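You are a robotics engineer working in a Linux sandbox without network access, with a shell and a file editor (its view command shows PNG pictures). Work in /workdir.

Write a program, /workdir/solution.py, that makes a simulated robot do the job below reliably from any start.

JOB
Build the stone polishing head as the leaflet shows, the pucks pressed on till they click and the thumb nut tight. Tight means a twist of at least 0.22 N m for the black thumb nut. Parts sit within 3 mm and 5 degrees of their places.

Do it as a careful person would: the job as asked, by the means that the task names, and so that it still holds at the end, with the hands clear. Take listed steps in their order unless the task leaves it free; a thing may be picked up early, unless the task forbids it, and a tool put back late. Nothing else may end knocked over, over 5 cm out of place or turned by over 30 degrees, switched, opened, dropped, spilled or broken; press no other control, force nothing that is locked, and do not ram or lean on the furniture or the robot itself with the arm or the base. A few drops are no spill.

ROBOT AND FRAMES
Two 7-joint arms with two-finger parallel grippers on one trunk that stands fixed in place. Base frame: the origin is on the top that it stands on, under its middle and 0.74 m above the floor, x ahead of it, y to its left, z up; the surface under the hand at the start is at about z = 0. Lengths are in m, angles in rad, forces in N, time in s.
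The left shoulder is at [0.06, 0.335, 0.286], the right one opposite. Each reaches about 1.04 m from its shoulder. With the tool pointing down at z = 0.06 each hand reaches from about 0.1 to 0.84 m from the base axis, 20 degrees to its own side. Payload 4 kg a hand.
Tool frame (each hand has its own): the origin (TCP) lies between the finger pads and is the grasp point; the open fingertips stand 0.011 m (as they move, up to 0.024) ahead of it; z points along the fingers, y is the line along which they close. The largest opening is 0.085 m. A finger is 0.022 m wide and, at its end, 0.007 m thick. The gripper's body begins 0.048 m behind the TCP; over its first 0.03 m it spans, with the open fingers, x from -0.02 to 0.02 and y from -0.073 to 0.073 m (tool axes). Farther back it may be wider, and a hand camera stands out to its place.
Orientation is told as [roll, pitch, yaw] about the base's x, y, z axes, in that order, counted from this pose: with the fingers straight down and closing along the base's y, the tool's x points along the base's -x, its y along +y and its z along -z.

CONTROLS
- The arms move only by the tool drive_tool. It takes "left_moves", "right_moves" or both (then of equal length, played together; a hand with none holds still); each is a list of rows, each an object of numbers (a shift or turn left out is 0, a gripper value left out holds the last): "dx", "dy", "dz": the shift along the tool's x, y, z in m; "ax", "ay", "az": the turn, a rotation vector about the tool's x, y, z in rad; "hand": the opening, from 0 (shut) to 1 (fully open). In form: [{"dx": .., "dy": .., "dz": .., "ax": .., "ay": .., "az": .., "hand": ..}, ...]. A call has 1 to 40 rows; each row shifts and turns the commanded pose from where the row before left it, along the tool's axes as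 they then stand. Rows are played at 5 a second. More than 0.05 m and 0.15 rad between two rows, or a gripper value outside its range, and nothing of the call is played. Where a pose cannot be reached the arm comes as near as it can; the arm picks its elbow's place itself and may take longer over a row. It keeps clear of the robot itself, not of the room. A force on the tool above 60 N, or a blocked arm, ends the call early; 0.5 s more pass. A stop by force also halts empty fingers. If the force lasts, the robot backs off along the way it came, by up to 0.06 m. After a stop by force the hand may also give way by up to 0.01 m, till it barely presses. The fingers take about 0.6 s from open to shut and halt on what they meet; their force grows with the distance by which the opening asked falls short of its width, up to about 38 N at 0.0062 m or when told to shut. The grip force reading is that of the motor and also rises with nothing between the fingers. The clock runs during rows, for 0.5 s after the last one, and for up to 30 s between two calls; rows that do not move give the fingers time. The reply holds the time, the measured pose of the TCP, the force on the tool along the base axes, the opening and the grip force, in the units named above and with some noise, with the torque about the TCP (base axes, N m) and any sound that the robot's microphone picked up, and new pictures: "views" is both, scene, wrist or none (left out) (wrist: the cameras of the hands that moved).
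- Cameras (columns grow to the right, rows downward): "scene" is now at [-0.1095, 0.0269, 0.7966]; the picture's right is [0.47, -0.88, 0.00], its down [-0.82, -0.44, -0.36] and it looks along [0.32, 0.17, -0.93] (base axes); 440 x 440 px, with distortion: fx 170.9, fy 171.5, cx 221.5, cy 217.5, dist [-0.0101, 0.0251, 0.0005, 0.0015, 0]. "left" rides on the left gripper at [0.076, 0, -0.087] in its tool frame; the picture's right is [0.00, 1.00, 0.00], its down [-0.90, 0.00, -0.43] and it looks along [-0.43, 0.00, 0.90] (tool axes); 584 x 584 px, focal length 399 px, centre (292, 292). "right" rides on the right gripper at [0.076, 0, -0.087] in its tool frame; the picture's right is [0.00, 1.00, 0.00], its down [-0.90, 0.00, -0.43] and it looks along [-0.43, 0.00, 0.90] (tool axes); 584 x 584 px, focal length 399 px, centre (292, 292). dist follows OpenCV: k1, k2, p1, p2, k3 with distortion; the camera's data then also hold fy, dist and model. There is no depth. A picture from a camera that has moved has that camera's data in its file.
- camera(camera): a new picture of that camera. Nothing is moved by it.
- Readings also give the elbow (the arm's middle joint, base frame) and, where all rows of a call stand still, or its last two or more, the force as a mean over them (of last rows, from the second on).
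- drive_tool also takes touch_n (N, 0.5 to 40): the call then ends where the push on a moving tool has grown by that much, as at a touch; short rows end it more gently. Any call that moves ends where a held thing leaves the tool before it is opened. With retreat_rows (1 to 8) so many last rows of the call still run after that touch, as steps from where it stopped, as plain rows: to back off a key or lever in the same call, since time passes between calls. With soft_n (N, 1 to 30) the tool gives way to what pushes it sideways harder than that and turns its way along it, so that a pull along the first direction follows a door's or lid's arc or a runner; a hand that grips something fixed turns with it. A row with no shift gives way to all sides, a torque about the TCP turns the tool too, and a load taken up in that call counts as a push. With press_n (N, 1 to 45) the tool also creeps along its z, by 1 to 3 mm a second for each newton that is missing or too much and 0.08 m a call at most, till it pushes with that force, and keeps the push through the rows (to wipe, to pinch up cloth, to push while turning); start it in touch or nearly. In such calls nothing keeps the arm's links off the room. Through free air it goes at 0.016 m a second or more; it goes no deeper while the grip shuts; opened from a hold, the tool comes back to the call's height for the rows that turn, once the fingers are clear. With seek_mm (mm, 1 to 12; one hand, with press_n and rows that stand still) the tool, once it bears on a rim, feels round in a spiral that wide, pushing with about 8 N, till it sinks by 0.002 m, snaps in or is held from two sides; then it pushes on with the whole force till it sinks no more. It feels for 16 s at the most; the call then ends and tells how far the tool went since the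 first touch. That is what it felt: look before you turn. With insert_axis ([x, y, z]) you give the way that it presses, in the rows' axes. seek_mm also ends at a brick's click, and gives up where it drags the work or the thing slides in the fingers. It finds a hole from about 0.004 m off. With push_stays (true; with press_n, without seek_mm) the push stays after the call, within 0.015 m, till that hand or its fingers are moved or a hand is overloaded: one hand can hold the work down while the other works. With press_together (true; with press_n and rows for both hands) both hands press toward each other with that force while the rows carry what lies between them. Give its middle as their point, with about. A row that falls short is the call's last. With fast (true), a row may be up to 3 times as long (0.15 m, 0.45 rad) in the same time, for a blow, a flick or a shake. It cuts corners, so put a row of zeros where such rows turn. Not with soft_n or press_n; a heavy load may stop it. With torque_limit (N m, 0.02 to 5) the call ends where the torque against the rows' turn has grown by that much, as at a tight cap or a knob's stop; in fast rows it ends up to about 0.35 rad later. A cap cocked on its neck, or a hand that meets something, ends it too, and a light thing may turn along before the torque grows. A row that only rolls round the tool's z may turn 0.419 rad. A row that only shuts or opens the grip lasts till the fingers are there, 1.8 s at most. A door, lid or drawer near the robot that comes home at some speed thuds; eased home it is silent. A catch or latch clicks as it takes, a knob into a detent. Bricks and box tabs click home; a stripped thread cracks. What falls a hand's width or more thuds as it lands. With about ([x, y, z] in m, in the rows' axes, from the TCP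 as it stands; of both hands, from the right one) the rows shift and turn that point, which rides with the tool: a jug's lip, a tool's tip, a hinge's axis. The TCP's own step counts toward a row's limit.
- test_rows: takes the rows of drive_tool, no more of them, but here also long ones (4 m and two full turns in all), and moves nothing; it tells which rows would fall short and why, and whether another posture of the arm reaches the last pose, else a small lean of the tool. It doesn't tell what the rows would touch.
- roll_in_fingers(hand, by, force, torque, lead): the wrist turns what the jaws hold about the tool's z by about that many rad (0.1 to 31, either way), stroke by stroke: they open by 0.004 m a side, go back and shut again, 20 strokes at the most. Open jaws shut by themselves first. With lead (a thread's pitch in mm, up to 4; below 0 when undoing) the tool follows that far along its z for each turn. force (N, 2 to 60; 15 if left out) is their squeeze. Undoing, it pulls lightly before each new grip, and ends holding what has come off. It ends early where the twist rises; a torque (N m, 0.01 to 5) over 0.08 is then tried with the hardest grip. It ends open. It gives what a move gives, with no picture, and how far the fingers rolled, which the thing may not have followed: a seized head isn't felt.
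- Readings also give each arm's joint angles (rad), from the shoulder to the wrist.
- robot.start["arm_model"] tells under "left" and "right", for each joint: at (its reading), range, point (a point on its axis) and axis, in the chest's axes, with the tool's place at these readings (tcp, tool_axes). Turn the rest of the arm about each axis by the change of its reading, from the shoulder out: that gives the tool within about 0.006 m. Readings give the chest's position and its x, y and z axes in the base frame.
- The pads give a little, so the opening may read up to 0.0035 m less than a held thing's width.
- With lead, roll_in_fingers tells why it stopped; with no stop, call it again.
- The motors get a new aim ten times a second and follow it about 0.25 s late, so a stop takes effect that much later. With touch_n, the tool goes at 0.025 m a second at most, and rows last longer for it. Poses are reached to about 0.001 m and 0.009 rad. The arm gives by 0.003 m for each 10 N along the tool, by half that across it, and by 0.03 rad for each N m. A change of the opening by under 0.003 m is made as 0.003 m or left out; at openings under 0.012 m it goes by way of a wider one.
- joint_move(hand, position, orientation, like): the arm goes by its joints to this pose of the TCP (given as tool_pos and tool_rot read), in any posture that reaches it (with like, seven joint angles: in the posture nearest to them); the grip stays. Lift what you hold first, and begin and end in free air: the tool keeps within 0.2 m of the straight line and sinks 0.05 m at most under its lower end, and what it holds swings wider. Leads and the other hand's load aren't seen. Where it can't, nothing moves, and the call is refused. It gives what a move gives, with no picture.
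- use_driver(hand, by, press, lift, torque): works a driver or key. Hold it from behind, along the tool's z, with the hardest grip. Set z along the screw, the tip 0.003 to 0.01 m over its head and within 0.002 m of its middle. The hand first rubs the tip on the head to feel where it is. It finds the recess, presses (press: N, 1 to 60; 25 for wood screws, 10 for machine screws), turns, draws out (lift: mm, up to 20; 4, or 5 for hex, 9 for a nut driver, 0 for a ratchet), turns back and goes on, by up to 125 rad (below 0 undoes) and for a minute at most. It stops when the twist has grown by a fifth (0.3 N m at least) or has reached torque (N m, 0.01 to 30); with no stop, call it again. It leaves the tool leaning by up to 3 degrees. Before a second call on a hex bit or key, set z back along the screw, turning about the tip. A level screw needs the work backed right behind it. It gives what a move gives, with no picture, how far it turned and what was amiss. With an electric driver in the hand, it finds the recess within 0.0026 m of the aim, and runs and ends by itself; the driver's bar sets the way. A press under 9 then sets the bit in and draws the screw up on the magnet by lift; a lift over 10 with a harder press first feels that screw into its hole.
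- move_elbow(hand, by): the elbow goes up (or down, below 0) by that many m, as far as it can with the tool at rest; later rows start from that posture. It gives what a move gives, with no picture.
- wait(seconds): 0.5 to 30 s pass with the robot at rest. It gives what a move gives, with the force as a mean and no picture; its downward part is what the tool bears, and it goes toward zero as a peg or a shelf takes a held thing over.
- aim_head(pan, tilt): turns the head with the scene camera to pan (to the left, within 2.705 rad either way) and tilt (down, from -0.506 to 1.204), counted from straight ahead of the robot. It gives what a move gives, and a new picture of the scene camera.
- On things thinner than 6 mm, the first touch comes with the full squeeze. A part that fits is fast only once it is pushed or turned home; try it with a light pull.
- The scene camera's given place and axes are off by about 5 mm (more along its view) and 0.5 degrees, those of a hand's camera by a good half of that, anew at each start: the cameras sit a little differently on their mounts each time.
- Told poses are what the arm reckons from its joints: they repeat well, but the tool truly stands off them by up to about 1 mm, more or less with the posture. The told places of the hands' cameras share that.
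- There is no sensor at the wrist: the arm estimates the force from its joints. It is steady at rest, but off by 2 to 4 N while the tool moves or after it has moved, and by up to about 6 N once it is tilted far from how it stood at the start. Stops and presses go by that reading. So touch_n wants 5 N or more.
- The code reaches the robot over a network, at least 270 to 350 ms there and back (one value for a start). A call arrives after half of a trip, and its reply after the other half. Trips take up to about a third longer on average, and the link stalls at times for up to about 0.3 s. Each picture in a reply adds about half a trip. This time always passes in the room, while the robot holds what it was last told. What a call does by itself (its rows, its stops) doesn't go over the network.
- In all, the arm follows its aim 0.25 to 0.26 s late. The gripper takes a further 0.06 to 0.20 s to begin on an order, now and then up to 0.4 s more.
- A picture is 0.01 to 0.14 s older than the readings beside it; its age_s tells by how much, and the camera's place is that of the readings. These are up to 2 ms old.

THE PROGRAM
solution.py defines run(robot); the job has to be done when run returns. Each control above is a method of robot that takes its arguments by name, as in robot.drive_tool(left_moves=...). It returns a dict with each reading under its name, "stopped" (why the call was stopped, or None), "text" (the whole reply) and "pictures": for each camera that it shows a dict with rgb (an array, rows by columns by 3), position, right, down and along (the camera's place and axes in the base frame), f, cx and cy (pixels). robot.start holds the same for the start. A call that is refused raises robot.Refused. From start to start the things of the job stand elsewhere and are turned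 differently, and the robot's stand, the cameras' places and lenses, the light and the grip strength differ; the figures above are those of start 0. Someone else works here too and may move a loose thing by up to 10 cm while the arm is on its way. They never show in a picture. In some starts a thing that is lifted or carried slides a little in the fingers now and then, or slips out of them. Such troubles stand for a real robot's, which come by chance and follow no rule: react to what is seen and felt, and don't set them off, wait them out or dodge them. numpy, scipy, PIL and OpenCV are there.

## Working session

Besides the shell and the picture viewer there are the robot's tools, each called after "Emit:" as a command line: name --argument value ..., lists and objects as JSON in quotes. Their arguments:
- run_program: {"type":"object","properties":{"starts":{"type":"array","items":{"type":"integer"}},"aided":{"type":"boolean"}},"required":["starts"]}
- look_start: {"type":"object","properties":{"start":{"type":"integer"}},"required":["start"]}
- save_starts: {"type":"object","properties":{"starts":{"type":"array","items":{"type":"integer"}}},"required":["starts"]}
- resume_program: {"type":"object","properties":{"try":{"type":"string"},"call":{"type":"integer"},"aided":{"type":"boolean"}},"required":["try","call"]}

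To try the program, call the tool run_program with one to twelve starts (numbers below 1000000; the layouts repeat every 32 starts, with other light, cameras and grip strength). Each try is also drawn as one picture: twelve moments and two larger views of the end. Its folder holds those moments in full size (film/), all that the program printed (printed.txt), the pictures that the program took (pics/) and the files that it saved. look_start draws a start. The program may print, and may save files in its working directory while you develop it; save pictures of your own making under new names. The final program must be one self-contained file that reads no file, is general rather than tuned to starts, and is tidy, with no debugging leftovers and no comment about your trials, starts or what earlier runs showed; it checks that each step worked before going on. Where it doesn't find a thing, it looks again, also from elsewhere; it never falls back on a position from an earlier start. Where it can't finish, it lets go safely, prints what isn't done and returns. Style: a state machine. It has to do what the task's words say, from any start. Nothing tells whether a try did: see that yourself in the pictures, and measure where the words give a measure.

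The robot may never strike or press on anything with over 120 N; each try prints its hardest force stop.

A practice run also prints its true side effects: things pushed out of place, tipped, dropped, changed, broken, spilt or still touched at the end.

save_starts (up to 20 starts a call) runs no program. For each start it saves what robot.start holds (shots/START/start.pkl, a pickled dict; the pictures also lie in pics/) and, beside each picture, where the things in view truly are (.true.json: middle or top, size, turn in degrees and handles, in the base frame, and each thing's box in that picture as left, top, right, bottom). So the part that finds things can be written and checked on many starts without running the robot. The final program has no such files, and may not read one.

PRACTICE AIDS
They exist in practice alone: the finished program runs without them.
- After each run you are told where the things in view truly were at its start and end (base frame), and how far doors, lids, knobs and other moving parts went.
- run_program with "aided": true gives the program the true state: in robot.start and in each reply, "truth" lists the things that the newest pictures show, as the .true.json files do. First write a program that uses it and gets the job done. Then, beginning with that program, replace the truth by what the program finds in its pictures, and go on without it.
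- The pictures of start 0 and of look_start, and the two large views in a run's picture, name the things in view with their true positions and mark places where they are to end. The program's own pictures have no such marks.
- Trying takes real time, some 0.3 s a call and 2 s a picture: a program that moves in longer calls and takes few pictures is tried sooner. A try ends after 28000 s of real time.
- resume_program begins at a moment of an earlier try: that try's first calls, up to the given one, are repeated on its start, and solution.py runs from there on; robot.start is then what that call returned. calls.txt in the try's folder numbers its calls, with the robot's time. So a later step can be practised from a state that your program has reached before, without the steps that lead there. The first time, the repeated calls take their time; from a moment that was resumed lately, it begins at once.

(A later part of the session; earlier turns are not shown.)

```bash
cd /workdir && cat src/a_model.py src/d_table.py
```

```text
"""Builds the stone polishing head in the order of its leaflet.

Cushion rings and pucks go on the pegs of the drive disc, brush blocks in its
pockets, washer and thumb nut on its stud, and the splash ring round its rim.
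Things are found by colour and then located by fitting their edges in the hand
cameras' pictures.  The class Job at the end is the state machine.

Lengths are in m and angles in rad.  A place is a 4 x 4 matrix in the base
frame.  A hand pose is [x, y, z, heading, tilt]: heading is the direction of the
hand's camera side, and tilt leans the wrist to that side about the line along
which the fingers close, so that a part held with a tilt still stays level.
"""
import contextlib
import itertools
from collections import namedtuple
from dataclasses import dataclass

import cv2
import numpy as np
from scipy import ndimage
from scipy.spatial import ConvexHull
from scipy.spatial.transform import Rotation

MM = 0.001
TURN = 2 * np.pi


# ------------------------------------------------------------------ geometry

def wrap(angle, period=TURN):
    return (angle + period / 2) % period - period / 2


def excess(value, limit):
    return np.maximum(value - limit, 0)


def direction(angle):
    return np.stack([np.cos(angle), np.sin(angle)], axis=-1)


def length(vectors):
    return np.linalg.norm(vectors, axis=-1)


def unit(vectors):
    return vectors / np.maximum(length(vectors), 1e-12)[..., None]


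def bearing(vectors):
    return np.arctan2(vectors[..., 1], vectors[..., 0])


def make_place(position, axes):
    place = np.tile(np.eye(4), np.shape(axes)[:-2] + (1, 1))
    place[..., :3, :3], place[..., :3, 3] = axes, position
    return place


def offset(step):
    """The place given by a shift (step[:3]) and a rotation vector (step[3:])."""
    return make_place(step[:3], Rotation.from_rotvec(step[3:]).as_matrix())


def level(x=0.0, y=0.0, z=0.0, yaw=0.0):
    return offset([x, y, z, 0.0, 0.0, yaw])


def apply(place, points):
    return points @ place[:3, :3].T + place[:3, 3]


def inverse(place):
    return np.linalg.inv(place)


def yaw_of(place):
    return bearing(place[:3, 0])


def circle(radius, z, count):
    return np.c_[np.reshape(radius, (-1, 1)) * direction(np.arange(count) * TURN / count), np.full(count, z)]


def lattice(*axes):
    return np.array(list(itertools.product(*axes)), float)


# -------------------------------------------------------------------- shapes

class Shape:
    """A thing in its own frame (origin in the middle of its foot), built from sizes in mm.

    It consists of points on its edges, solids that hide such points, and marks:
    points that show a known colour.
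    """

    def __init__(self):
        self.points = np.zeros((0, 3))
        self.tangents = np.zeros((0, 3))
        self.solids = []
        self.marks = []

    def loop(self, points):
        tangents = np.roll(points, -1, axis=0) - np.roll(points, 1, axis=0)
        return self._edge(points, tangents)

    def rim(self, radius, z):
        return self.loop(circle(radius, z, int(np.clip(3 * radius, 20, 140))))

    def line(self, start, end):
        span = np.subtract(end, start)
        count = max(2, int(length(span) / 2.5))
        shares = (np.arange(count) + 0.7) / (count + 0.4)
        return self._edge(start + np.outer(shares, span), np.tile(span, (count, 1)))

    def _edge(self, points, tangents):
        self.points = np.vstack([self.points, points * MM])
        self.tangents = np.vstack([self.tangents, unit(tangents)])
        return self

    def tube(self, inner, outer, bottom, top):
        self.solids.append((np.eye(4), True, np.array([inner or -9, bottom]) * MM, np.array([outer, top]) * MM))
        return self

    def block(self, low, high):
        self.solids.append((np.eye(4), False, np.array(low) * MM, np.array(high) * MM))
        return self

    def box_edges(self, low, high):
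        for start, end in itertools.combinations(lattice(*zip(low, high)), 2):
            if np.count_nonzero(end - start) == 1:
                self.line(start, end)
        return self

    def mark(self, colour, *points):
        self.marks.append((colour, np.vstack(points) * MM))
        return self

    def add(self, other, place):
        self.points = np.vstack([self.points, apply(place, other.points)])
        self.tangents = np.vstack([self.tangents, other.tangents @ place[:3, :3].T])
        self.solids += [(into @ inverse(place), *rest) for into, *rest in other.solids]
        return self

    def contains(self, points):
        inside = np.zeros(points.shape[:-1], bool)
        for into, is_round, low, high in self.solids:
            local = apply(into, points)
            if is_round:
                local = np.stack([length(local[..., :2]), local[..., 2]], axis=-1)
            inside |= ((local > low + 0.1 * MM) & (local < high - 0.1 * MM)).all(axis=-1)
        return inside

    def hides(self, points, eye):
        """Which of the points the solids hide from the eye (both in the shape's frame)."""
        steps = np.r_[0.8, 1.5, np.arange(2.5, 62, 2.5)] * MM
        return self.contains(points[:, None] + unit(eye - points)[:, None] * steps[:, None]).any(axis=1)

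    def faces(self, inner, bottom, top):
        """Points on the outside of the solids beyond a radius and between two heights, and the normals there."""
        bounds = zip(self.points.min(axis=0), self.points.max(axis=0))
        ticks = [np.arange(low - 3.2 * MM, high + 4 * MM, MM) for low, high in bounds]
        grid = np.stack(np.meshgrid(*ticks, indexing='ij'), axis=-1)
        inside = self.contains(grid)
        wanted = (length(grid[..., :2]) > inner) & (grid[..., 2] > bottom) & (grid[..., 2] < top)
        outer = inside & ~ndimage.binary_erosion(inside) & wanted
        normals = -unit(np.stack(np.gradient(ndimage.gaussian_filter(inside.astype(float), 1)), axis=-1)[outer])
        return grid[outer] + 0.5 * MM * normals, normals

    def top(self, points):
        """How high the shape stands over these points of its ground plane."""
        top = np.zeros(points.shape[:-1])
        for into, is_round, low, high in self.solids:
            local = points @ into[:2, :2].T + into[:2, 3]
            local = length(local)[..., None] if is_round else local
            inside = ((local >= low[:-1]) & (local <= high[:-1])).all(axis=-1)
            top = np.maximum(top, inside * (high[-1] - into[2, 3]))
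        return top

    def corners(self):
        """Sets of points whose hulls together enclose the solids."""
        for into, is_round, low, high in self.solids:
            if is_round:
                rims = np.stack([circle(max(radius, 0), z, 32) for radius, z in lattice(*zip(low, high))], axis=1)
                yield from apply(inverse(into), np.hstack([rims, np.roll(rims, 1, axis=0)]))
            else:
                yield apply(inverse(into), lattice(*zip(low, high)))


def ring_shape():
    shape = Shape().rim(21.7, 9.8).rim(21.7, 0.3).rim(8.6, 9.2).rim(8.6, 0.8).tube(8.6, 21.7, 0.8, 9.2)
    return shape.mark('red', circle(12, 10, 10), circle(19, 10, 16)).mark('wood', circle(27, 0, 24))


def puck_shape():
    shape = Shape().rim(24.3, 22).rim(25, 0).rim(25, 15.6).tube(0, 25, 0, 15.6).tube(8, 24.3, 15.6, 22)
    return shape.mark('green', circle(15, 22, 13), circle(21, 22, 19)).mark('wood', circle(30, 0, 24))


def brush_shape():
    base, tongue = ((-24, -14, 0), (24, 14, 14)), ((-51, -8, 0), (-24, 8, 5))
    shape = Shape().box_edges(*base).box_edges(*tongue).block(*base).block(*tongue)
    shape.block((-23, -13, 14), (23, 13, 34))
    shape.mark('blue', lattice((-48, -42, -36, -30), (-5, 0, 5), (5,)),
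               lattice((-18, -6, 6, 18), (-14, 14), (8,)), lattice((24,), (-8, 0, 8), (8,)))
    shape.mark('bristle', lattice((-18, -9, 0, 9, 18), (-9, 0, 9), (34,)))
    return shape.mark('wood', lattice((-20, -7, 7, 20), (-19, 19), (0,)), lattice((29,), (-10, 0, 10), (0,)),
                      lattice((-48, -39, -30), (-14, 14), (0,)), lattice((-57,), (-5, 5), (0,)))


def washer_shape():
    shape = Shape().rim(27.8, 8.8).rim(28, 0).rim(4.6, 9).tube(4.6, 27.8, 0, 8.8)
    return shape.mark('brass', circle(10, 9, 8), circle(24, 9, 20)).mark('wood', circle(33, 0, 24))


def nut_shape():
    lobes = 15.8 + np.cos(6 * np.arange(54) * TURN / 54)
    shape = Shape().loop(circle(lobes - 0.8, 15.8, 54)).loop(circle(lobes, 0.8, 54)).rim(7.3, 16).rim(4.4, 15.6)
    shape.tube(0, 14, 0.8, 15.6).mark('dark', circle(12, 16, 18)).mark('shiny', circle(6.1, 16, 10))
    return shape.mark('wood', circle(22, 0, 24))


def splash_shape():
    shape = Shape().rim(107, 28).rim(100.7, 28).rim(107, 0).rim(100.7, 0).tube(100.7, 107, 0, 28)
    return shape.mark('brass', circle(104, 28, 60)).mark('wood', circle(116, 0, 30), circle(88, 0, 30))


PLATE = 18 * MM
PEGS = [level(yaw=k * TURN / 3) @ level(70 * MM, 0, PLATE) for k in range(3)]
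POCKETS = [level(yaw=(k + 0.5) * TURN / 3) @ level(68 * MM, 0, PLATE) for k in range(3)]


def disc_shape():
    shape = Shape().rim(108, 7).rim(98.5, 18).rim(100, 16.5).tube(0, 108, 0, 7).tube(0, 100, 7, 16.5)
    shape.tube(0, 98.5, 16.5, 18).rim(3, 43).tube(0, 4, 18, 42)
    peg = Shape().rim(6, 20).rim(8, 18).rim(8, 0).tube(0, 8, 0, 18).tube(0, 6, 18, 20)
    pocket = Shape().block((24.6, -17.6, 0), (27.6, 17.6, 6)).line((24.6, -14, 0), (24.6, 14, 0))
    for side in (-1, 1):
        near, far = sorted((14.6 * side, 17.6 * side))
        pocket.block((-27.6, near, 0), (24.6, far, 4))
        pocket.line((-24, near, 0), (24, near, 0)).line((-24, far, 0), (24, far, 0))
    for peg_place, pocket_place in zip(PEGS, POCKETS):
        shape.add(peg, peg_place).add(pocket, pocket_place)
    shape.mark('steel', circle(35, 18, 12), circle(96, 18, 36), circle(105, 7, 24))
    return shape.mark('wood', circle(116, 0, 48))


def leaflet_top(points):
    """How high a leaflet on its stand is; x runs back from the middle of its front edge."""
    depth, side = np.moveaxis(points, -1, 0)
    return ((depth > 0) & (depth < 0.195) & (abs(side) < 0.212)) * np.minimum(0.006 + 1.74 * depth, 0.268)


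# radius: of the whole thing.  period: the turn after which it looks the same (0 if round).
# patch: colour, inner and outer radius and height of the patch by which it is spotted.
# band: the heights between which it has that colour.  width: between the fingers.
# squeeze: the opening asked for to hold it (rubber must stay round).  tips: how high over its
# foot the fingertips stay.
Kind = namedtuple('Kind', 'name shape radius period patch band width squeeze tips')
DISC = Kind('drive disc', disc_shape(), 0.108, TURN, ('steel', 0.0, 0.104, 0.014), None, None, None, None)
RING = Kind('cushion ring', ring_shape(), 0.022, 0, ('red', 0.009, 0.021, 0.007), (0, 0.01), 0.044, 0.041, 0.0018)
PUCK = Kind('puck', puck_shape(), 0.025, 0, ('green', 0.009, 0.024, 0.021), (0.017, 0.022), 0.05, 0, 0.003)
BRUSH = Kind('brush block', brush_shape(), 0.028, TURN, ('blue', 0.0, 0.007, 0.006), (0, 0.014), 0.028, 0, 0.007)
WASHER = Kind('washer', washer_shape(), 0.028, 0, ('brass', 0.006, 0.027, 0.007), (0, 0.009), 0.056, 0, 0.0018)
NUT = Kind('thumb nut', nut_shape(), 0.017, TURN / 6, ('dark', 0.008, 0.016, 0.012), (0, 0.016), 0.032, 0, 0.0045)
SPLASH = Kind('splash ring', splash_shape(), 0.107, 0, ('brass', 0.1, 0.108, 0.022), (0, 0.028), 0.0063, 0, 0.014)
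PARTS = (SPLASH, RING, PUCK, BRUSH, WASHER, NUT)
SPLASH_WALL = 0.1039


@dataclass(eq=False)
class Step:
    """A step of the leaflet."""
    kind: Kind
    site: np.ndarray  # the part's place on the disc
    entry: float  # the height of its foot where it meets its guide
    stop: float  # and where it comes to bear


STEPS = ([Step(RING, peg, 0.038, 0.018) for peg in PEGS]
         + [Step(PUCK, peg @ level(z=0.010), 0.038, 0.029) for peg in PEGS]
         + [Step(BRUSH, pocket, 0.024, 0.018) for pocket in POCKETS]
         + [Step(WASHER, level(z=0.0235), 0.043, 0.0235),
            Step(NUT, level(z=0.033), 0.043, 0.040),
            Step(SPLASH, level(z=0.007), 0.018, 0.007)])
THREAD_PITCH = 0.00125


# ---------------------------------------------------------------------- hand

FULL_OPENING = 0.085
FINGER_HALF_WIDTH = 0.011
CAMERA = make_place((0.076, 0, -0.087), np.transpose([(0, 1, 0), (-0.903, 0, -0.430), (-0.430, 0, 0.903)]))


def tip_reach(opening):
    """How far the fingertips stand ahead of the TCP."""
    return np.sqrt(0.0567 ** 2 - (opening / 2 - 0.0055) ** 2) - 0.032


def finger_pieces(opening):
    """The fingers, their links and the palm as tapered boxes (8 corners each) in the tool frame."""
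    tip, pad = tip_reach(opening), opening / 2
    finger = np.vstack([lattice((-0.011, 0.011), (pad, pad + 0.007), (tip,)),
                        lattice((-0.012, 0.012), (pad, pad + 0.013), (tip - 0.038,))])
    links = np.vstack([lattice((-0.02, 0.02), (pad + 0.002, pad + 0.032), (tip - 0.034,)),
                       lattice((-0.02, 0.02), (0.008, 0.075), (-0.06,))])
    palm = lattice((-0.02, 0.02), (-0.03, 0.03), (-0.048, -0.06))
    return [finger, finger * [1, -1, 1], links, links * [1, -1, 1], palm]


HAND_BODY = [lattice((-0.036, 0.036), (-0.04, 0.04), (-0.062, -0.33)),
             lattice((-0.022, 0.022), (-0.075, 0.075), (-0.06, -0.095)),
             lattice((0.036, 0.096), (-0.03, 0.03), (-0.082, -0.17)),
             lattice((-0.06, -0.036), (-0.03, 0.03), (-0.072, -0.118))]


def skin(corners, spacing):
    """Points spread over the faces of a tapered box."""
    cube = corners.reshape(2, 2, 2, 3)
    counts = [int(length(np.diff(cube, axis=axis)).max() / spacing) + 2 for axis in range(3)]
    shares = lattice(*[np.linspace(0, 1, count) for count in counts])
    shares = shares[(shares % 1 == 0).any(axis=1)]
    return np.einsum('na,nb,nc,abcd->nd', *np.stack([1 - shares.T, shares.T], axis=-1), cube)


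def hand_points(opening):
    pieces = finger_pieces(opening) + HAND_BODY
    spacings = (0.008, 0.008, 0.02, 0.02) + (0.04,) * 5
    return np.vstack([skin(piece, spacing) for piece, spacing in zip(pieces, spacings)])


# --------------------------------------------------------------------- table

CELL = 0.0025
GROUND = np.stack(np.broadcast_arrays(np.arange(-0.7, 1.1, CELL)[:, None], np.arange(-1, 1.15, CELL), 0.0), axis=-1)
TRUNK = Shape().tube(0, 50, 0, 90).add(Shape().tube(0, 30, 0, 900), level(-0.015))
ARM_FOOT = Shape().tube(0, 56, 0, 400)


def cells(points):
    """The index into the maps of the cells under these points."""
    index = np.rint((points[..., :2] - GROUND[0, 0, :2]) / CELL).astype(np.int32)
    return index[..., 0].clip(0, GROUND.shape[0] - 1), index[..., 1].clip(0, GROUND.shape[1] - 1)


def window(centre, radius):
    low, high = cells(centre[:2] - radius), cells(centre[:2] + radius)
    return slice(low[0], high[0] + 1), slice(low[1], high[1] + 1)


def grown(layer, count):
    return cv2.dilate(layer, cv2.getStructuringElement(cv2.MORPH_ELLIPSE, (2 * count + 1,) * 2))


class Relief:
    """How high things stand on the table, and where the table ends."""

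    def __init__(self, heights, unexplained, outline):
        self.heights = heights
        self.walls = outline[outline[:, 0] > -0.6]  # The robot's back is to the open room.
        self.solid = grown(heights, 1)
        self.near = [grown(np.maximum(heights, 0.022 * unexplained, dtype=np.float32), 1),
                     grown(heights, 3), grown(heights, 6)]

    def risk(self, points):
        """For each set of points: infinite if one is inside a thing, else the more the nearer they come."""
        index, height = cells(points), points[..., 2]
        risk = sum(weight * (height < layer[index]).any(axis=-1) for weight, layer in zip((0.4, 0.7, 0.2), self.near))
        return np.where((height < self.solid[index]).any(axis=-1), np.inf, risk)

    def beyond(self, points):
        """How far the points lie past the table's edge, where a wall may stand."""
        return (points[..., :2] @ self.walls[:, :2].T + self.walls[:, 2]).max(axis=-1, initial=-1)

    def overhang(self, points):
        """For each set of points, the risk of meeting a wall."""
        beyond = self.beyond(points).max(axis=-1)
        return np.minimum(60 * excess(beyond, -0.025), 6 + beyond)


# worth: how well it was seen.  Below SURE it may be something else that looks alike.
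Thing = namedtuple('Thing', 'kind place worth')
SURE = 0.33
LEVEL_SHARE = 0.46  # Seen from near by, fewer edge points fit only if a part leans.


def sighting(view, kind, score, found):
    return Thing(kind, found.place, score * found.share ** 2 / length(found.place[:3, 3] - view.eye))


def overlap(thing, other):
    return length(thing.place[:2, 3] - other.place[:2, 3]) < 0.8 * (thing.kind.radius + other.kind.radius)


class Table:
    """What the cameras have shown of the table and of the things on it."""

    def __init__(self, arms):
        self.arms = arms
        self.seen, self.wood, self.top = np.zeros((3, *GROUND.shape[:2]), bool)
        self.hints = {kind.name: np.zeros_like(self.seen) for kind in (DISC, *PARTS)}  # where its colour has shown
        self.doubt = np.ones(GROUND.shape[:2], np.float32)
        self.outline = np.array([[0.0, 0.0, -1.0]])
        self.leaflets = []
        self.things = []
        self.disc = None
        self.head = disc_shape()  # with the parts that are on it
        self.mounted = {}  # the steps that are done, each with its part's place on the disc
        self.surveyed = False

    def inside(self, points, margin=0.0):
        return (points[..., :2] @ self.outline[:, :2].T + self.outline[:, 2]).max(axis=-1) < -margin

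    def map_colours(self, view):
        pixels, distances = view.project(GROUND), length(GROUND - view.eye)
        seen = view.read(view.clear, pixels) & (distances < 2.3 * view.eye[2])
        wood, top = (view.read(ndimage.binary_erosion(view.colours[colour], iterations=2), pixels) & seen
                     for colour in ('bare', 'table'))
        self.seen |= seen
        self.wood |= wood
        self.top |= top
        for kind in (DISC, *PARTS):
            self.hints[kind.name] |= view.read(view.colours[kind.patch[0]], pixels) & seen
        self.doubt *= np.where(seen & (distances < 0.65), np.where(wood, 0.03, 0.4), np.where(wood, 0.5, 1))

    def map_furniture(self):
        """Finds the table's outline and the leaflets that stand on it."""
        labels, _ = ndimage.label(ndimage.binary_opening(self.top, iterations=4))
        large = np.flatnonzero(np.bincount(labels.ravel())[1:] * CELL ** 2 > 0.03) + 1
        if not len(large):
            raise Setback('the table is not in view')
        top = np.isin(labels, large)
        rim = GROUND[top & ~ndimage.binary_erosion(top)][:, :2]
        self.outline = ConvexHull(cv2.boxPoints(cv2.minAreaRect(rim.astype(np.float32)))).equations
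        rim = rim[self.inside(rim, 0.03)][::5]
        self.leaflets = []
        for _ in range(2):
            if not len(rim):
                break
            score, best = self._leaflet_match(np.c_[rim, 0 * rim[:, 0]], np.arange(180) * TURN / 180)
            for size in (0.004, 0.0015):
                ticks = np.arange(-5, 6) * size
                score, best = self._leaflet_match(best + lattice(ticks, ticks, (0,)), 2.5 * ticks)
            if score > 1.05:
                self.leaflets.append(level(*best[:2], 0, best[2]))
                rim = rim[length(rim - apply(self.leaflets[-1], np.array([0.1, 0, 0]))[:2]) > 0.4]

    def _leaflet_match(self, starts, turns):
        """The best of the places (x, y, yaw) for a straight foot with wood before and beside it."""
        along = np.linspace(-0.204, 0.204, 18)
        front, back = lattice((-0.005, -0.012), along), lattice((0.004, 0.04, 0.08), along)
        beside = np.array([(x, side * (0.215 + x)) for x in (0.005, 0.015, 0.03) for side in (-1, 1)])
        vacant, best = self.wood | ~self.inside(GROUND), (-np.inf, None)
        for turn in turns:
            places = starts + [0, 0, turn]
            axes = level(yaw=places[0, 2])[:2, :2]
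            before, under, sides = (cells(places[:, None, :2] + points @ axes.T) for points in (front, back, beside))
            scores = (self.wood[before].sum(axis=1) / np.maximum(self.seen[before].sum(axis=1), 20)
                      + 0.5 * self.wood[sides].mean(axis=1) - 3 * vacant[under].mean(axis=1)
                      - excess(0.5, self.seen[under].mean(axis=1)))
            if scores.max() > best[0]:
                best = (scores.max(), places[scores.argmax()])
        return best

    def note(self, *views):
        """Brings the places of the disc and of the loose parts up to date with these views."""
        if self.disc is None:
            discs = [thing for view in views for thing in self._things_in(view, DISC)]
            if discs:
                disc = max(discs, key=lambda thing: thing.worth)
                self.disc, self.things = disc.place, self.others(disc)
        for view in views:
            for thing in list(self.things):
                pixels = view.project(apply(thing.place, thing.kind.shape.marks[0][1]))
                if view.read(view.clear & view.colours['wood'], pixels).mean() > 0.7 and thing.kind is not SPLASH:
                    self.lose(thing)
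            for thing in [thing for kind in PARTS for thing in self._things_in(view, kind)]:
                if all(thing.worth > 0.8 * other.worth for other in self.things if overlap(thing, other)):
                    self.add(thing)

    def _is_free(self, point, radius):
        on_disc = self.disc is not None and length(point[:2] - self.disc[:2, 3]) < DISC.radius + radius
        on_leaflet = any(leaflet_top(apply(inverse(place), point)[:2]) for place in self.leaflets)
        return self.inside(point) and not on_disc and not on_leaflet

    def _things_in(self, view, kind):
        shape, turn = self.shape_of(kind), 0.1 * bool(kind.period)
        for score, place in spot(view, kind):
            if self._is_free(place[:3, 3], kind.radius):
                if kind in (DISC, NUT):
                    place = best_turn(view, shape, place, kind.period)
                found = fit(view, shape, place, (0.004, 0.004, 0, 0, 0, turn), (0.005, 0.005, 0, 0, 0, turn))
                near = kind.radius < 0.05 and length(view.eye - place[:3, 3]) < 0.33
                if found.share > (LEVEL_SHARE if near else 0.3):
                    yield sighting(view, kind, score, found)

    def known(self):
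        mounted = [Thing(step.kind, self.disc @ step.site, 1.0) for step in self.mounted]
        return [Thing(DISC, self.disc, 1.0)] + mounted + self.all_of(*PARTS)

    def stray_colour(self, view, kind):
        """The point where a view shows a kind's colour on table that was once bare and on no known thing, or None."""
        shown = view.read(view.contrast(kind.patch[0], self.known()), view.project(GROUND)).clip(0)
        patch = cv2.blur(shown * self.wood, (6, 6))
        return GROUND.reshape(-1, 3)[patch.argmax()] if patch.max() > 0.5 else None

    def astray(self, views, kind, centre):
        """A part of this kind that the views show leaning or lying on something near a point, or None."""
        if len(views) < 2 or self.disc is None:
            return None
        floor = ndimage.minimum_filter(self.heights(), 3) + self.unexplained()  # What lay there all along is not ours.
        share, place = find_astray(views, kind, centre, self.known(), lambda points: floor[cells(points)])
        return Thing(kind, place, 1.0) if share > 0.2 else None

    def mount(self, mounted):
        self.mounted, self.head = mounted, disc_shape()
        for step, place in mounted.items():
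            self.head.add(step.kind.shape, place)

    def is_empty(self, view, step):
        """Whether a view shows that the part of a finished step has left its place."""
        colour, points = step.kind.shape.marks[0]
        points = apply(step.site, points)
        points = apply(self.disc, points[~self.head.hides(points, apply(inverse(self.disc), view.eye))])
        count = view.read(view.clear, view.project(points)).sum()
        return count >= 8 and view.shows(colour, points).sum() < 0.1 * count

    def shape_of(self, kind):
        return self.head if kind is DISC else kind.shape

    def others(self, thing):
        return [other for other in self.things if thing is None or not overlap(thing, other)]

    def add(self, thing):
        self.things = self.others(thing) + [thing]

    def remove(self, thing):
        self.things = self.others(thing)

    def lose(self, thing):
        if thing.kind is DISC:
            self.disc = None
        else:
            self.remove(thing)
        self.suspect(thing.place[:3, 3])

    def suspect(self, point):
        """Makes the surroundings of a point the next to be searched."""
        distances = length(GROUND[..., :2] - point[:2])
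        self.doubt += 20 * np.exp(-(distances / 0.11) ** 2) + np.exp(-(distances / 0.3) ** 2)

    def all_of(self, *kinds):
        return [thing for thing in self.things if thing.kind in kinds and thing.worth > SURE]

    def heights(self, without=None):
        standing = [(TRUNK.top, level(), 0.08)] + [(ARM_FOOT.top, level(*arm.shoulder[:2]), 0.08) for arm in self.arms]
        standing += [(leaflet_top, place, 0.3) for place in self.leaflets]
        standing += [(thing.kind.shape.top, thing.place, 0.12) for thing in self.others(without)]
        if self.disc is not None:
            standing.append((self.head.top, self.disc, 0.12))
        heights = np.zeros(GROUND.shape[:2], np.float32)
        for top, place, radius in standing:
            part = window(place[:3, 3], radius)
            heights[part] = np.maximum(heights[part], top(apply(inverse(place), GROUND[part])[..., :2]))
        return heights

    def unexplained(self):
        """The cells that were never seen bare and that no known thing accounts for."""
        return grown(1 - grown((self.wood | (self.heights() > 0)).astype(np.uint8), 4), 4) > 0

    def relief(self, without=None):
        return Relief(self.heights(without), self.unexplained(), self.outline)
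```

```bash
cd /workdir && cat src/f_job.py
```

```text
# ------------------------------------------------------------- state machine

MOST_SETBACKS = 16  # while one part is on its way; searches and set-downs count too
MOST_BLOCKS = 4  # in the whole job
TIGHT = 0.33  # N m: the twist that the nut has to bear, with a margin for the reading


class Job:
    """Each state is a method that does one stage of the work and returns the next state."""

    def __init__(self, robot):
        self.body = Body(robot)
        self.table = Table(self.body.arms)
        self.planner = Planner(self.table)
        self.arm = None  # the arm at work; the other one is parked
        self.plan = None
        self.held = None  # the place of the held part in the tool frame
        self.held_share = 0.0  # how well its edges fitted at the grasp; 0 if it was not measured
        self.seat = 0.0  # the height at which it should come to bear
        self.left_at = None  # the tool's place, and the part's in it, when the fingers last opened
        self.lost_at = None  # the point near which a part has gone missing
        self.studied = []  # the points round which it has been looked for
        self.tamps = 0
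        self.viewpoints = []
        self.setbacks = 0

    # Helpers.

    @property
    def todo(self):
        return [step for step in STEPS if step not in self.table.mounted]

    @property
    def kind(self):
        return self.plan.thing.kind

    @property
    def part(self):
        return self.arm.place @ self.held

    def out_of_patience(self):
        self.setbacks += 1
        return self.setbacks > MOST_SETBACKS or self.body.blocks > MOST_BLOCKS

    def use(self, arm):
        if arm is not self.arm:
            self.park()
            self.arm = arm
            arm.jump(self.planner.ready_pose(arm))

    def park(self):
        if self.arm is not None:
            self.go(self.planner.ready_pose(self.arm))
            self.arm.jump(self.planner.rest_pose(self.arm))
            self.arm = None

    def go(self, pose):
        """Takes the empty hand to a pose, by way of the ready pose if there is no other way."""
        arm, ready = self.arm, self.planner.ready_pose(self.arm)
        legs = self.planner.errand(arm, arm.pose, pose, arm.opening)
        if legs is None:
            arm.follow(self.planner.errand(arm, arm.pose, ready, arm.opening))
            legs = self.planner.errand(arm, ready, pose, arm.opening)
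        arm.follow(legs)

    def look(self):
        """Takes a picture and brings the map of the table up to date with it."""
        view = self.arm.look()
        self.table.map_colours(view)
        self.table.note(view)
        return view

    def follow_clue(self, kind, views):
        """Looks in these views for the colour of a lost part at a new spot to which it may have rolled."""
        for view in views if self.table.disc is not None else ():
            point = self.table.stray_colour(view, kind)
            if point is not None:
                distances = length(np.array(self.studied) - point[:2])
                if distances[0] < 0.4 and distances.min() > 0.06:
                    self.lost_at = point

    def has_grip(self):
        """Whether the fingers press on something of the part's width, now or once they have settled."""
        def presses():
            return self.arm.reading('finger_force') > 1 and abs(self.arm.opening - self.kind.width) < 0.0035

        if not presses():
            self.arm.pause()
        return presses()

    def check_grip(self):
        if not self.has_grip():
            raise Setback(f'the {self.kind.name} is not between the fingers')

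    def take_hold(self):
        if self.kind.squeeze:
            self.arm.grip(self.kind.squeeze + 0.005)
        self.arm.grip(self.kind.squeeze)
        self.check_grip()

    def pick_up(self):
        """From over a part, goes down to it and takes hold of it."""
        arm, pick = self.arm, self.plan.pick
        arm.move(pose_place(raised(pick, HOVER - 0.01)))
        if arm.lower(arm.place[2, 3] - pick[2] - 0.003):
            raise Setback(f'the fingers met something on the way to the {self.kind.name}')
        arm.move(pose_place(pick))
        self.take_hold()
        self.held = inverse(arm.place) @ pose_place(pick) @ inverse(pose_place(self.plan.hold))
        self.held_share = 0.0

    def let_go(self):
        self.left_at, self.held = (self.arm.place, self.held), None
        self.arm.grip(self.kind.width + RELEASE_PLAY)
        self.arm.rise(HOVER)

    def find_in_hand(self, view, span, sigma):
        """Measures how the part lies in the fingers; x is the hand's heading and z is up.  Gives the fit."""
        tool = self.arm.place
        frame = level(*tool[:3, 3], self.arm.pose[3])
        local = inverse(frame) @ self.part
        squash = np.diag([1, self.arm.opening / RING.width if self.kind is RING else 1, 1, 1])
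        found = fit(view, Shape().add(self.kind.shape, squash @ local), frame, span, sigma)
        return Fit(inverse(tool) @ found.place @ local, found.share)

    def track_in_hand(self, view):
        """Follows a part that slides in the fingers, which it mostly does under its own weight."""
        self.check_grip()
        found = self.find_in_hand(view, (0, 0, 0.007, 0, 0, 0), (0.0001, 0.0003, 0.005, 0.002, 0.006, 0.002))
        if found.share < 0.7 * self.held_share and self.kind is not BRUSH:  # Too little of a brush is in view.
            loose = self.find_in_hand(view, (0.008, 0, 0.008, 0, 0.2, 0), (0.005, 0.001, 0.005, 0.01, 0.2, 0.01))
            found = loose if loose.share > found.share + 0.2 else found
        if found.share > 0.7 * self.held_share:
            self.held = found.place

    def find_disc(self, view, part):
        """Gives the disc's place as this view has it, round the part at the given place."""
        clear = view.without(part, self.kind.shape.corners(), 4)
        for span in ((0.003, 0.003, 0.0015, 0, 0, 0), (0.008, 0.008, 0, 0, 0, 0.08)):
            found = fit(view, self.table.head, self.table.disc, span, (0.003, 0.003, 0.001, 0.002, 0.002, 0.02), clear)
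            if found.share > 0.38:
                self.table.disc = level(*found.place[:2, 3], 0, yaw_of(found.place))
                return found.place
        self.table.lose(Thing(DISC, self.table.disc, 0))
        self.arm.calibrated = False
        raise Setback('the drive disc is not where it was')

    def review(self, view):
        """Takes up again a finished step whose part this view shows to have left its place."""
        view.clear = view.without(self.part, self.kind.shape.corners(), 4)
        for step in self.table.mounted:
            if self.table.is_empty(view, step):
                self.table.mount({other: place for other, place in self.table.mounted.items() if other is not step})
                self.lost_at = (self.table.disc @ step.site)[:3, 3]
                self.table.suspect(self.lost_at)
                raise Setback(f'a {step.kind.name} has left its place')

    def inspect(self):
        """The part's place on the disc if a new picture shows it sitting right, else None."""
        view, kind = self.arm.look(), self.kind
        disc = self.find_disc(view, self.table.disc @ self.plan.step.site)
        site = disc @ self.plan.step.site
        if kind is NUT:
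            site = best_turn(view, NUT.shape, site, NUT.period)
        found = fit(view, kind.shape, site @ level(z=0.003), (0.0007, 0.0007, 0.005, 0, 0, 0),
                    (0.0006, 0.0006, 0.005, 0.01, 0.01, 0.01 * bool(kind.period)))
        rise = (apply(inverse(site) @ found.place, kind.shape.points) - kind.shape.points)[:, 2].max()
        return inverse(disc) @ site if found.share > 0.45 and rise < (0.002 if kind is BRUSH else 0.0027) else None

    def bring(self, goal, height):
        """Shifts and turns the hand till the part is level and that high over a place."""
        yaw = yaw_of(goal if self.kind is BRUSH else self.part)
        self.arm.move(level(*goal[:2, 3], height, yaw) @ inverse(self.held), pace=0.012, touch_n=10)

    def stroke(self, centre, angle):
        """Turns the nut by up to that angle under a light push, and opens the fingers.

        Gives the angle by which the hand has turned and the twist that the nut bore at the end.
        """
        arm, heading = self.arm, self.arm.pose[3]
        arm.move(level(z=-0.0025) @ arm.place)
        end = level(*centre, angle / TURN * THREAD_PITCH, angle) @ level(*-centre) @ arm.place
        if arm.swing(centre, angle, end, torque_limit=0.4)['stopped']:
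            arm.swing(centre, -0.08)
        else:
            arm.move(level(z=0.0025) @ arm.place)
        twist = arm.reading('torque')[2]
        arm.grip(NUT.width + RELEASE_PLAY)
        return (arm.pose[3] - heading - 0.3) % -TURN + 0.3, twist - arm.reading('torque')[2]

    # States.

    def survey(self):
        """Looks all round with both hands and with the head, and maps the table and what lies on it."""
        arms = sorted(self.body.arms, key=lambda arm: arm.side * arm.place[1, 3])
        for arm in arms:
            arm.rise(max(0.36 - arm.place[2, 3], 0))
        for arm in arms:
            arm.jump(self.planner.ready_pose(arm, -2.35))
        views = []
        for arm in arms:
            pictures = [arm.picture()]
            for twist in (-0.78, 0.78, 2.35):
                arm.move(pose_place(self.planner.ready_pose(arm, twist)))
                pictures.append(arm.picture())
            arm.tone = wood_tone([picture for picture, _ in pictures])
            views += [arm.view(*picture) for picture in pictures]
        for view in views + self.body.look_round():
            self.table.map_colours(view)
        self.table.map_furniture()
        self.table.note(*views)
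        for arm in arms:
            arm.jump(self.planner.rest_pose(arm))
        self.table.surveyed = True
        return self.choose

    def choose(self):
        """Plans how to get the next part of the leaflet to its place."""
        if not self.todo:
            return self.finish
        if self.lost_at is not None:
            return self.retrieve
        if self.table.disc is None:
            return self.search
        kind = self.todo[0].kind
        steps = [step for step in self.todo if step.kind is kind]
        self.plan = self.planner.plan(self.table.all_of(kind), steps, self.arm)
        if self.plan is None:
            return self.search
        self.use(self.plan.arm)
        return self.approach if self.arm.calibrated else self.calibrate

    def search(self):
        """Looks from a new side at where a missing thing is most likely to be."""
        kind = DISC if self.table.disc is None else self.todo[0].kind
        arm, pose = self.planner.viewpoint(kind, self.arm, self.viewpoints)
        if self.out_of_patience() or arm is None:
            return self.give_up
        self.viewpoints.append(pose)
        self.table.doubt[self.planner.in_sight(pose, GROUND) > 0] *= 0.5  # Also where the view turns out to be barred.
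        self.use(arm)
        self.go(pose)
        view = self.look()
        if self.studied and kind is not DISC:
            self.follow_clue(kind, [view])
        return self.choose

    def retrieve(self):
        """Looks from several sides for a part that has gone missing; it may lean or lie on something."""
        kind, point, self.lost_at, views = self.todo[0].kind, self.lost_at, None, []
        poses = self.planner.studies(self.arm, Thing(DISC, level(*point[:2], 0.04), 0))
        self.studied.append(point[:2])
        while len(self.table.all_of(kind)) < sum(step.kind is kind for step in self.todo):
            if not poses:
                thing = self.table.astray(views, kind, point)
                self.plan = thing and self.planner.rescue(thing, self.arm)
                if self.plan is not None:
                    return self.salvage
                self.follow_clue(kind, views)
                break
            self.go(poses.pop(0))
            views.append(self.look())
        return self.choose

    def salvage(self):
        """Takes a part from where it leans or lies on something, to set it down level."""
        self.lost_at = self.plan.thing.place[:3, 3]
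        self.use(self.plan.arm)
        self.arm.grip(self.kind.width + self.plan.play)
        self.go(raised(self.plan.pick, HOVER))
        self.pick_up()
        self.lost_at = None
        return self.carry

    def calibrate(self):
        """Finds how the camera sits on this hand from views of one thing, best the disc, from several sides."""
        thing, poses = self.plan.thing, []
        # The nut is too small to tell the camera's distance well, so it is the last choice.
        parts = sorted(self.table.all_of(*PARTS), key=lambda part: (part.kind is NUT, -part.worth))
        for other in [Thing(DISC, self.table.disc, 0), *parts]:
            if len(poses) < 3 and len(studies := self.planner.studies(self.arm, other)) > len(poses):
                thing, poses = other, studies
        shape, turn = self.table.shape_of(thing.kind), 0.1 * bool(thing.kind.period)
        views, places = [], []
        for pose in poses:
            self.go(pose)
            view = self.arm.look()
            found = fit_at_any_depth(view, thing.kind, shape, thing.place)
            if found.share > 0.45:
                views.append(view)
                places.append(found.place)
        if len(views) >= 2:
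            mount, place, share = fit_mount(views, shape, places, thing.place, turn)
            if share > 0.45:
                self.arm.mount, self.arm.calibrated = mount, True
                place = level(*place[:2, 3], 0, yaw_of(place))
                if thing.kind is DISC:
                    self.table.disc = place
                else:
                    self.table.add(thing._replace(place=place))
                return self.choose
        self.table.lose(thing)
        raise Setback(f'the {thing.kind.name} is not where it was')

    def approach(self):
        """Takes the hand over the part, and makes sure of the part's place from there."""
        thing, kind = self.plan.thing, self.kind
        self.arm.grip(kind.width + self.plan.play)
        self.go(raised(self.plan.pick, HOVER))
        view = self.look()
        if kind is BRUSH and any(overlap(thing, other) and abs(wrap(yaw_of(other.place) - yaw_of(thing.place))) > 0.3
                                 for other in self.table.all_of(kind)):
            raise Setback(f'the {kind.name} lies otherwise than it seemed')
        turn = 0.15 * bool(kind.period)
        score, place = match(view, kind.shape, thing.place, 0.012, 0.001, np.unique([-turn, 0, turn]), least=0.2)
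        place = fit(view, kind.shape, place, (0.008, 0.008, 0, 0, 0, 0), (0.005, 0.005, 0, 0, 0, turn)).place
        if kind is NUT:
            place = best_turn(view, kind.shape, place, kind.period)
        found = fit(view, kind.shape, place, (0.002, 0.002, 0.0015, 0, 0, turn), (0.003, 0.003, 0.001, 0, 0, turn))
        found.place[2, 3] = 0
        if score < 0.6 or found.share < LEVEL_SHARE:
            self.table.lose(thing)
            self.table.note(view)
            self.lost_at = thing.place[:3, 3]
            raise Setback(f'the {kind.name} is not where it was')
        pick = place_pose(found.place @ inverse(thing.place) @ pose_place(self.plan.pick))
        thing = sighting(view, kind, score, found)
        self.table.add(thing)
        if self.arm.costs(pick, hand_points(kind.width + self.plan.play), self.table.relief(thing)) == np.inf:
            raise Setback(f'there is no room for this hold on the {kind.name}')
        self.plan = self.plan._replace(thing=thing, pick=pick)
        return self.grasp

    def grasp(self):
        """Takes the part, and measures how it lies in the fingers while it still stands on the table."""
        self.pick_up()
        self.held, self.held_share = self.find_in_hand(self.arm.look(), (0.002, 0.002, 0, 0, 0, 0),
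                                                       (0.001, 0.002, 0, 0, 0, 0.02 * bool(self.kind.period)))
        self.table.remove(self.plan.thing)
        return self.carry

    def carry(self):
        self.arm.rise(0.02)
        self.arm.follow(self.planner.carriage(self.plan, self.arm.pose, self.held))
        self.check_grip()
        return self.set_down if self.plan.step is None else self.align

    def set_down(self):
        """Leaves the part on a bare spot, from where it can be taken to its place."""
        self.arm.lower(self.part[2, 3] + 0.003, pace=0.005)
        self.check_grip()
        if self.held_share and self.part[2, 3] > 0.008:
            self.held_share = 0.0  # If the same happens elsewhere, it is the part that has slid in the fingers.
            self.table.wood[window(self.part[:3, 3], 0.06)] = False
            raise Setback(f'something lies under the {self.kind.name}')
        if self.kind in PARTS and self.part[2, 3] < 0.012:
            self.table.add(Thing(self.kind, level(*self.part[:2, 3], 0, yaw_of(self.part)), self.plan.thing.worth))
        else:
            self.lost_at = self.part[:3, 3]
        self.let_go()
        return self.give_up if self.out_of_patience() else self.choose

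    def align(self):
        """Brings the part just over its place, judging both from the same pictures."""
        step = self.plan.step
        for _ in range(6):
            view = self.arm.look()
            self.track_in_hand(view)
            goal = self.find_disc(view, self.part) @ step.site
            if self.kind not in (NUT, SPLASH):  # By then the washer hides too much.
                self.review(view)
            height = goal[2, 3] - step.site[2, 3] + step.entry + 0.003
            miss, low = length(goal[:2, 3] - self.part[:2, 3]), abs(self.part[2, 3] - height) < 0.002
            if low and miss < 0.0005:
                break
            if miss > 0.002:
                self.bring(goal, max(self.part[2, 3], height))
            self.bring(goal, height)
            if low and miss < 0.001:
                break
        self.seat = goal[2, 3] - step.site[2, 3] + step.stop
        return self.insert

    def insert(self):
        """Lowers the part into its place, feeling for the way in if it is caught."""
        self.body.clicked, self.tamps = False, 0
        self.arm.lower(self.part[2, 3] - self.seat + 0.005, pace=0.002)
        if self.part[2, 3] > self.seat + 0.0015:
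            self.arm.seek(12)
        self.check_grip()
        if self.part[2, 3] > self.seat + 0.0024:
            raise Setback(f'the {self.kind.name} did not go in')
        return {PUCK.name: self.click, NUT.name: self.screw}.get(self.kind.name, self.release)

    def click(self):
        """Presses the puck home in the grip; where that slides, the fingertips have to do it from above."""
        self.arm.press(30)
        self.let_go()
        return self.check if self.body.clicked else self.tamp

    def tamp(self):
        """Pushes the part home from above with the fingertips."""
        self.tamps += 1
        self.arm.grip(0.022)
        self.arm.lower(HOVER)
        self.arm.press(26 + 10 * self.tamps if self.kind is PUCK else 10)
        self.arm.move(level(z=HOVER) @ self.left_at[0], pace=0.015)
        return self.check

    def screw(self):
        """Turns the nut down stroke by stroke, till it has twice borne the twist that makes it tight."""
        arm, start, centre = self.arm, self.arm.place, self.part[:2, 3]
        travel = max(self.part[2, 3] - self.plan.step.site[2, 3] - 0.001, 0)
        low, high = self.planner.sweep(arm, self.plan) + wrap(self.plan.put[3] - arm.pose[3])
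        angle, turned, firm = 0.0, 0.0, 0
        for _ in range(80):
            stroke, twist = self.stroke(centre, low - angle)
            angle, turned = angle + stroke, turned - stroke
            firm = firm + 1 if twist > TIGHT else 0
            if firm == 2:
                return self.release
            back = (high - angle + 0.02) // NUT.period * NUT.period if angle < low + 0.6 else 0.0
            angle += back
            sunk = min(turned / TURN * THREAD_PITCH, travel)
            arm.swing(centre, back, level(*centre, -sunk, angle) @ level(*-centre) @ start)
            self.take_hold()
            if turned > 11 * TURN:
                break
        raise Setback('the thumb nut does not get tight')

    def release(self):
        self.let_go()
        return self.check

    def check(self):
        """Makes sure that the part sits in its place, and that a puck has clicked."""
        step, kind = self.plan.step, self.kind
        self.arm.grip(kind.width + 0.035)
        place = None if kind is SPLASH else self.inspect()
        if place is None and kind in (SPLASH, BRUSH):  # Their height shows best from the side.
            site = self.table.disc @ step.site
            poses = self.planner.studies(self.arm, Thing(kind, site, 0))
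            if poses:
                self.go(max(poses, key=lambda pose: abs(np.sin(pose[3] - yaw_of(site)))))
            place = self.inspect()
        if place is None or kind is PUCK and not self.body.clicked:
            return self.tamp if kind in (RING, PUCK) and self.tamps < 2 else self.retake
        self.table.mount({**self.table.mounted, step: place})
        self.setbacks, self.viewpoints, self.studied = 0, [], []
        return self.choose

    def retake(self):
        """Takes hold again of a part that does not sit right: the nut to turn it on, others to take them off."""
        if self.out_of_patience():
            return self.give_up
        place, held = self.left_at
        self.go(raised(place_pose(place), HOVER))
        self.arm.grip(self.kind.width + RELEASE_PLAY)
        self.arm.lower(self.arm.place[2, 3] - place[2, 3])
        self.held = held
        self.take_hold()
        if self.kind is NUT:
            return self.screw
        raise Setback(f'the {self.kind.name} does not sit right')

    def recover(self):
        """Gets the hand clear after a setback; a part that it still holds goes back to the table."""
        if self.out_of_patience():
            return self.give_up
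        if self.arm is None:
            return self.choose if self.table.surveyed else self.survey
        self.arm.raise_elbow()
        plan, dropped = self.plan, self.held is not None
        if dropped and self.has_grip():
            return self.put_back
        if dropped:
            self.lost_at, self.held = self.part[:3, 3], None
            self.table.suspect(self.lost_at)
        elif plan is not None:
            self.planner.failed.append((self.arm, plan.pick))
        self.arm.grip(self.arm.opening + 0.006)
        self.arm.rise(max(CARRY + 0.06 - self.arm.place[2, 3], 0))
        return self.choose

    def put_back(self):
        """Picks a bare spot for a part that cannot go on as planned, best the one that it came from."""
        plan = self.plan
        if length(self.arm.place[:2, 3] - plan.pick[:2]) < 0.01:
            self.planner.failed.append((self.arm, plan.pick))
            return self.set_down
        self.planner.failed.append((self.arm, plan.put))
        spot = None if plan.step else self.planner.set_down(plan, self.arm, plan.hold)
        self.plan = plan._replace(put=plan.pick if spot is None else spot, step=None)
        return self.carry

    def give_up(self):
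        """Puts down what the hand holds, gets clear and tells what is left."""
        print('Not done:', ', '.join(step.kind.name for step in self.todo) or 'taking the hand clear')
        with contextlib.suppress(Setback):
            if self.held is not None:
                self.arm.lower(max(self.part[2, 3], 0) + 0.003)
                self.let_go()
            self.park()

    def finish(self):
        self.park()
        print('The polishing head is built.')


def run(robot):
    job = Job(robot)
    state = job.survey
    while state is not None:
        try:
            state = state()
        except (Setback, ValueError) as setback:  # The numerics raise the latter on a useless picture.
            print(f'{state.__name__}: {setback}')
            state = job.recover
```

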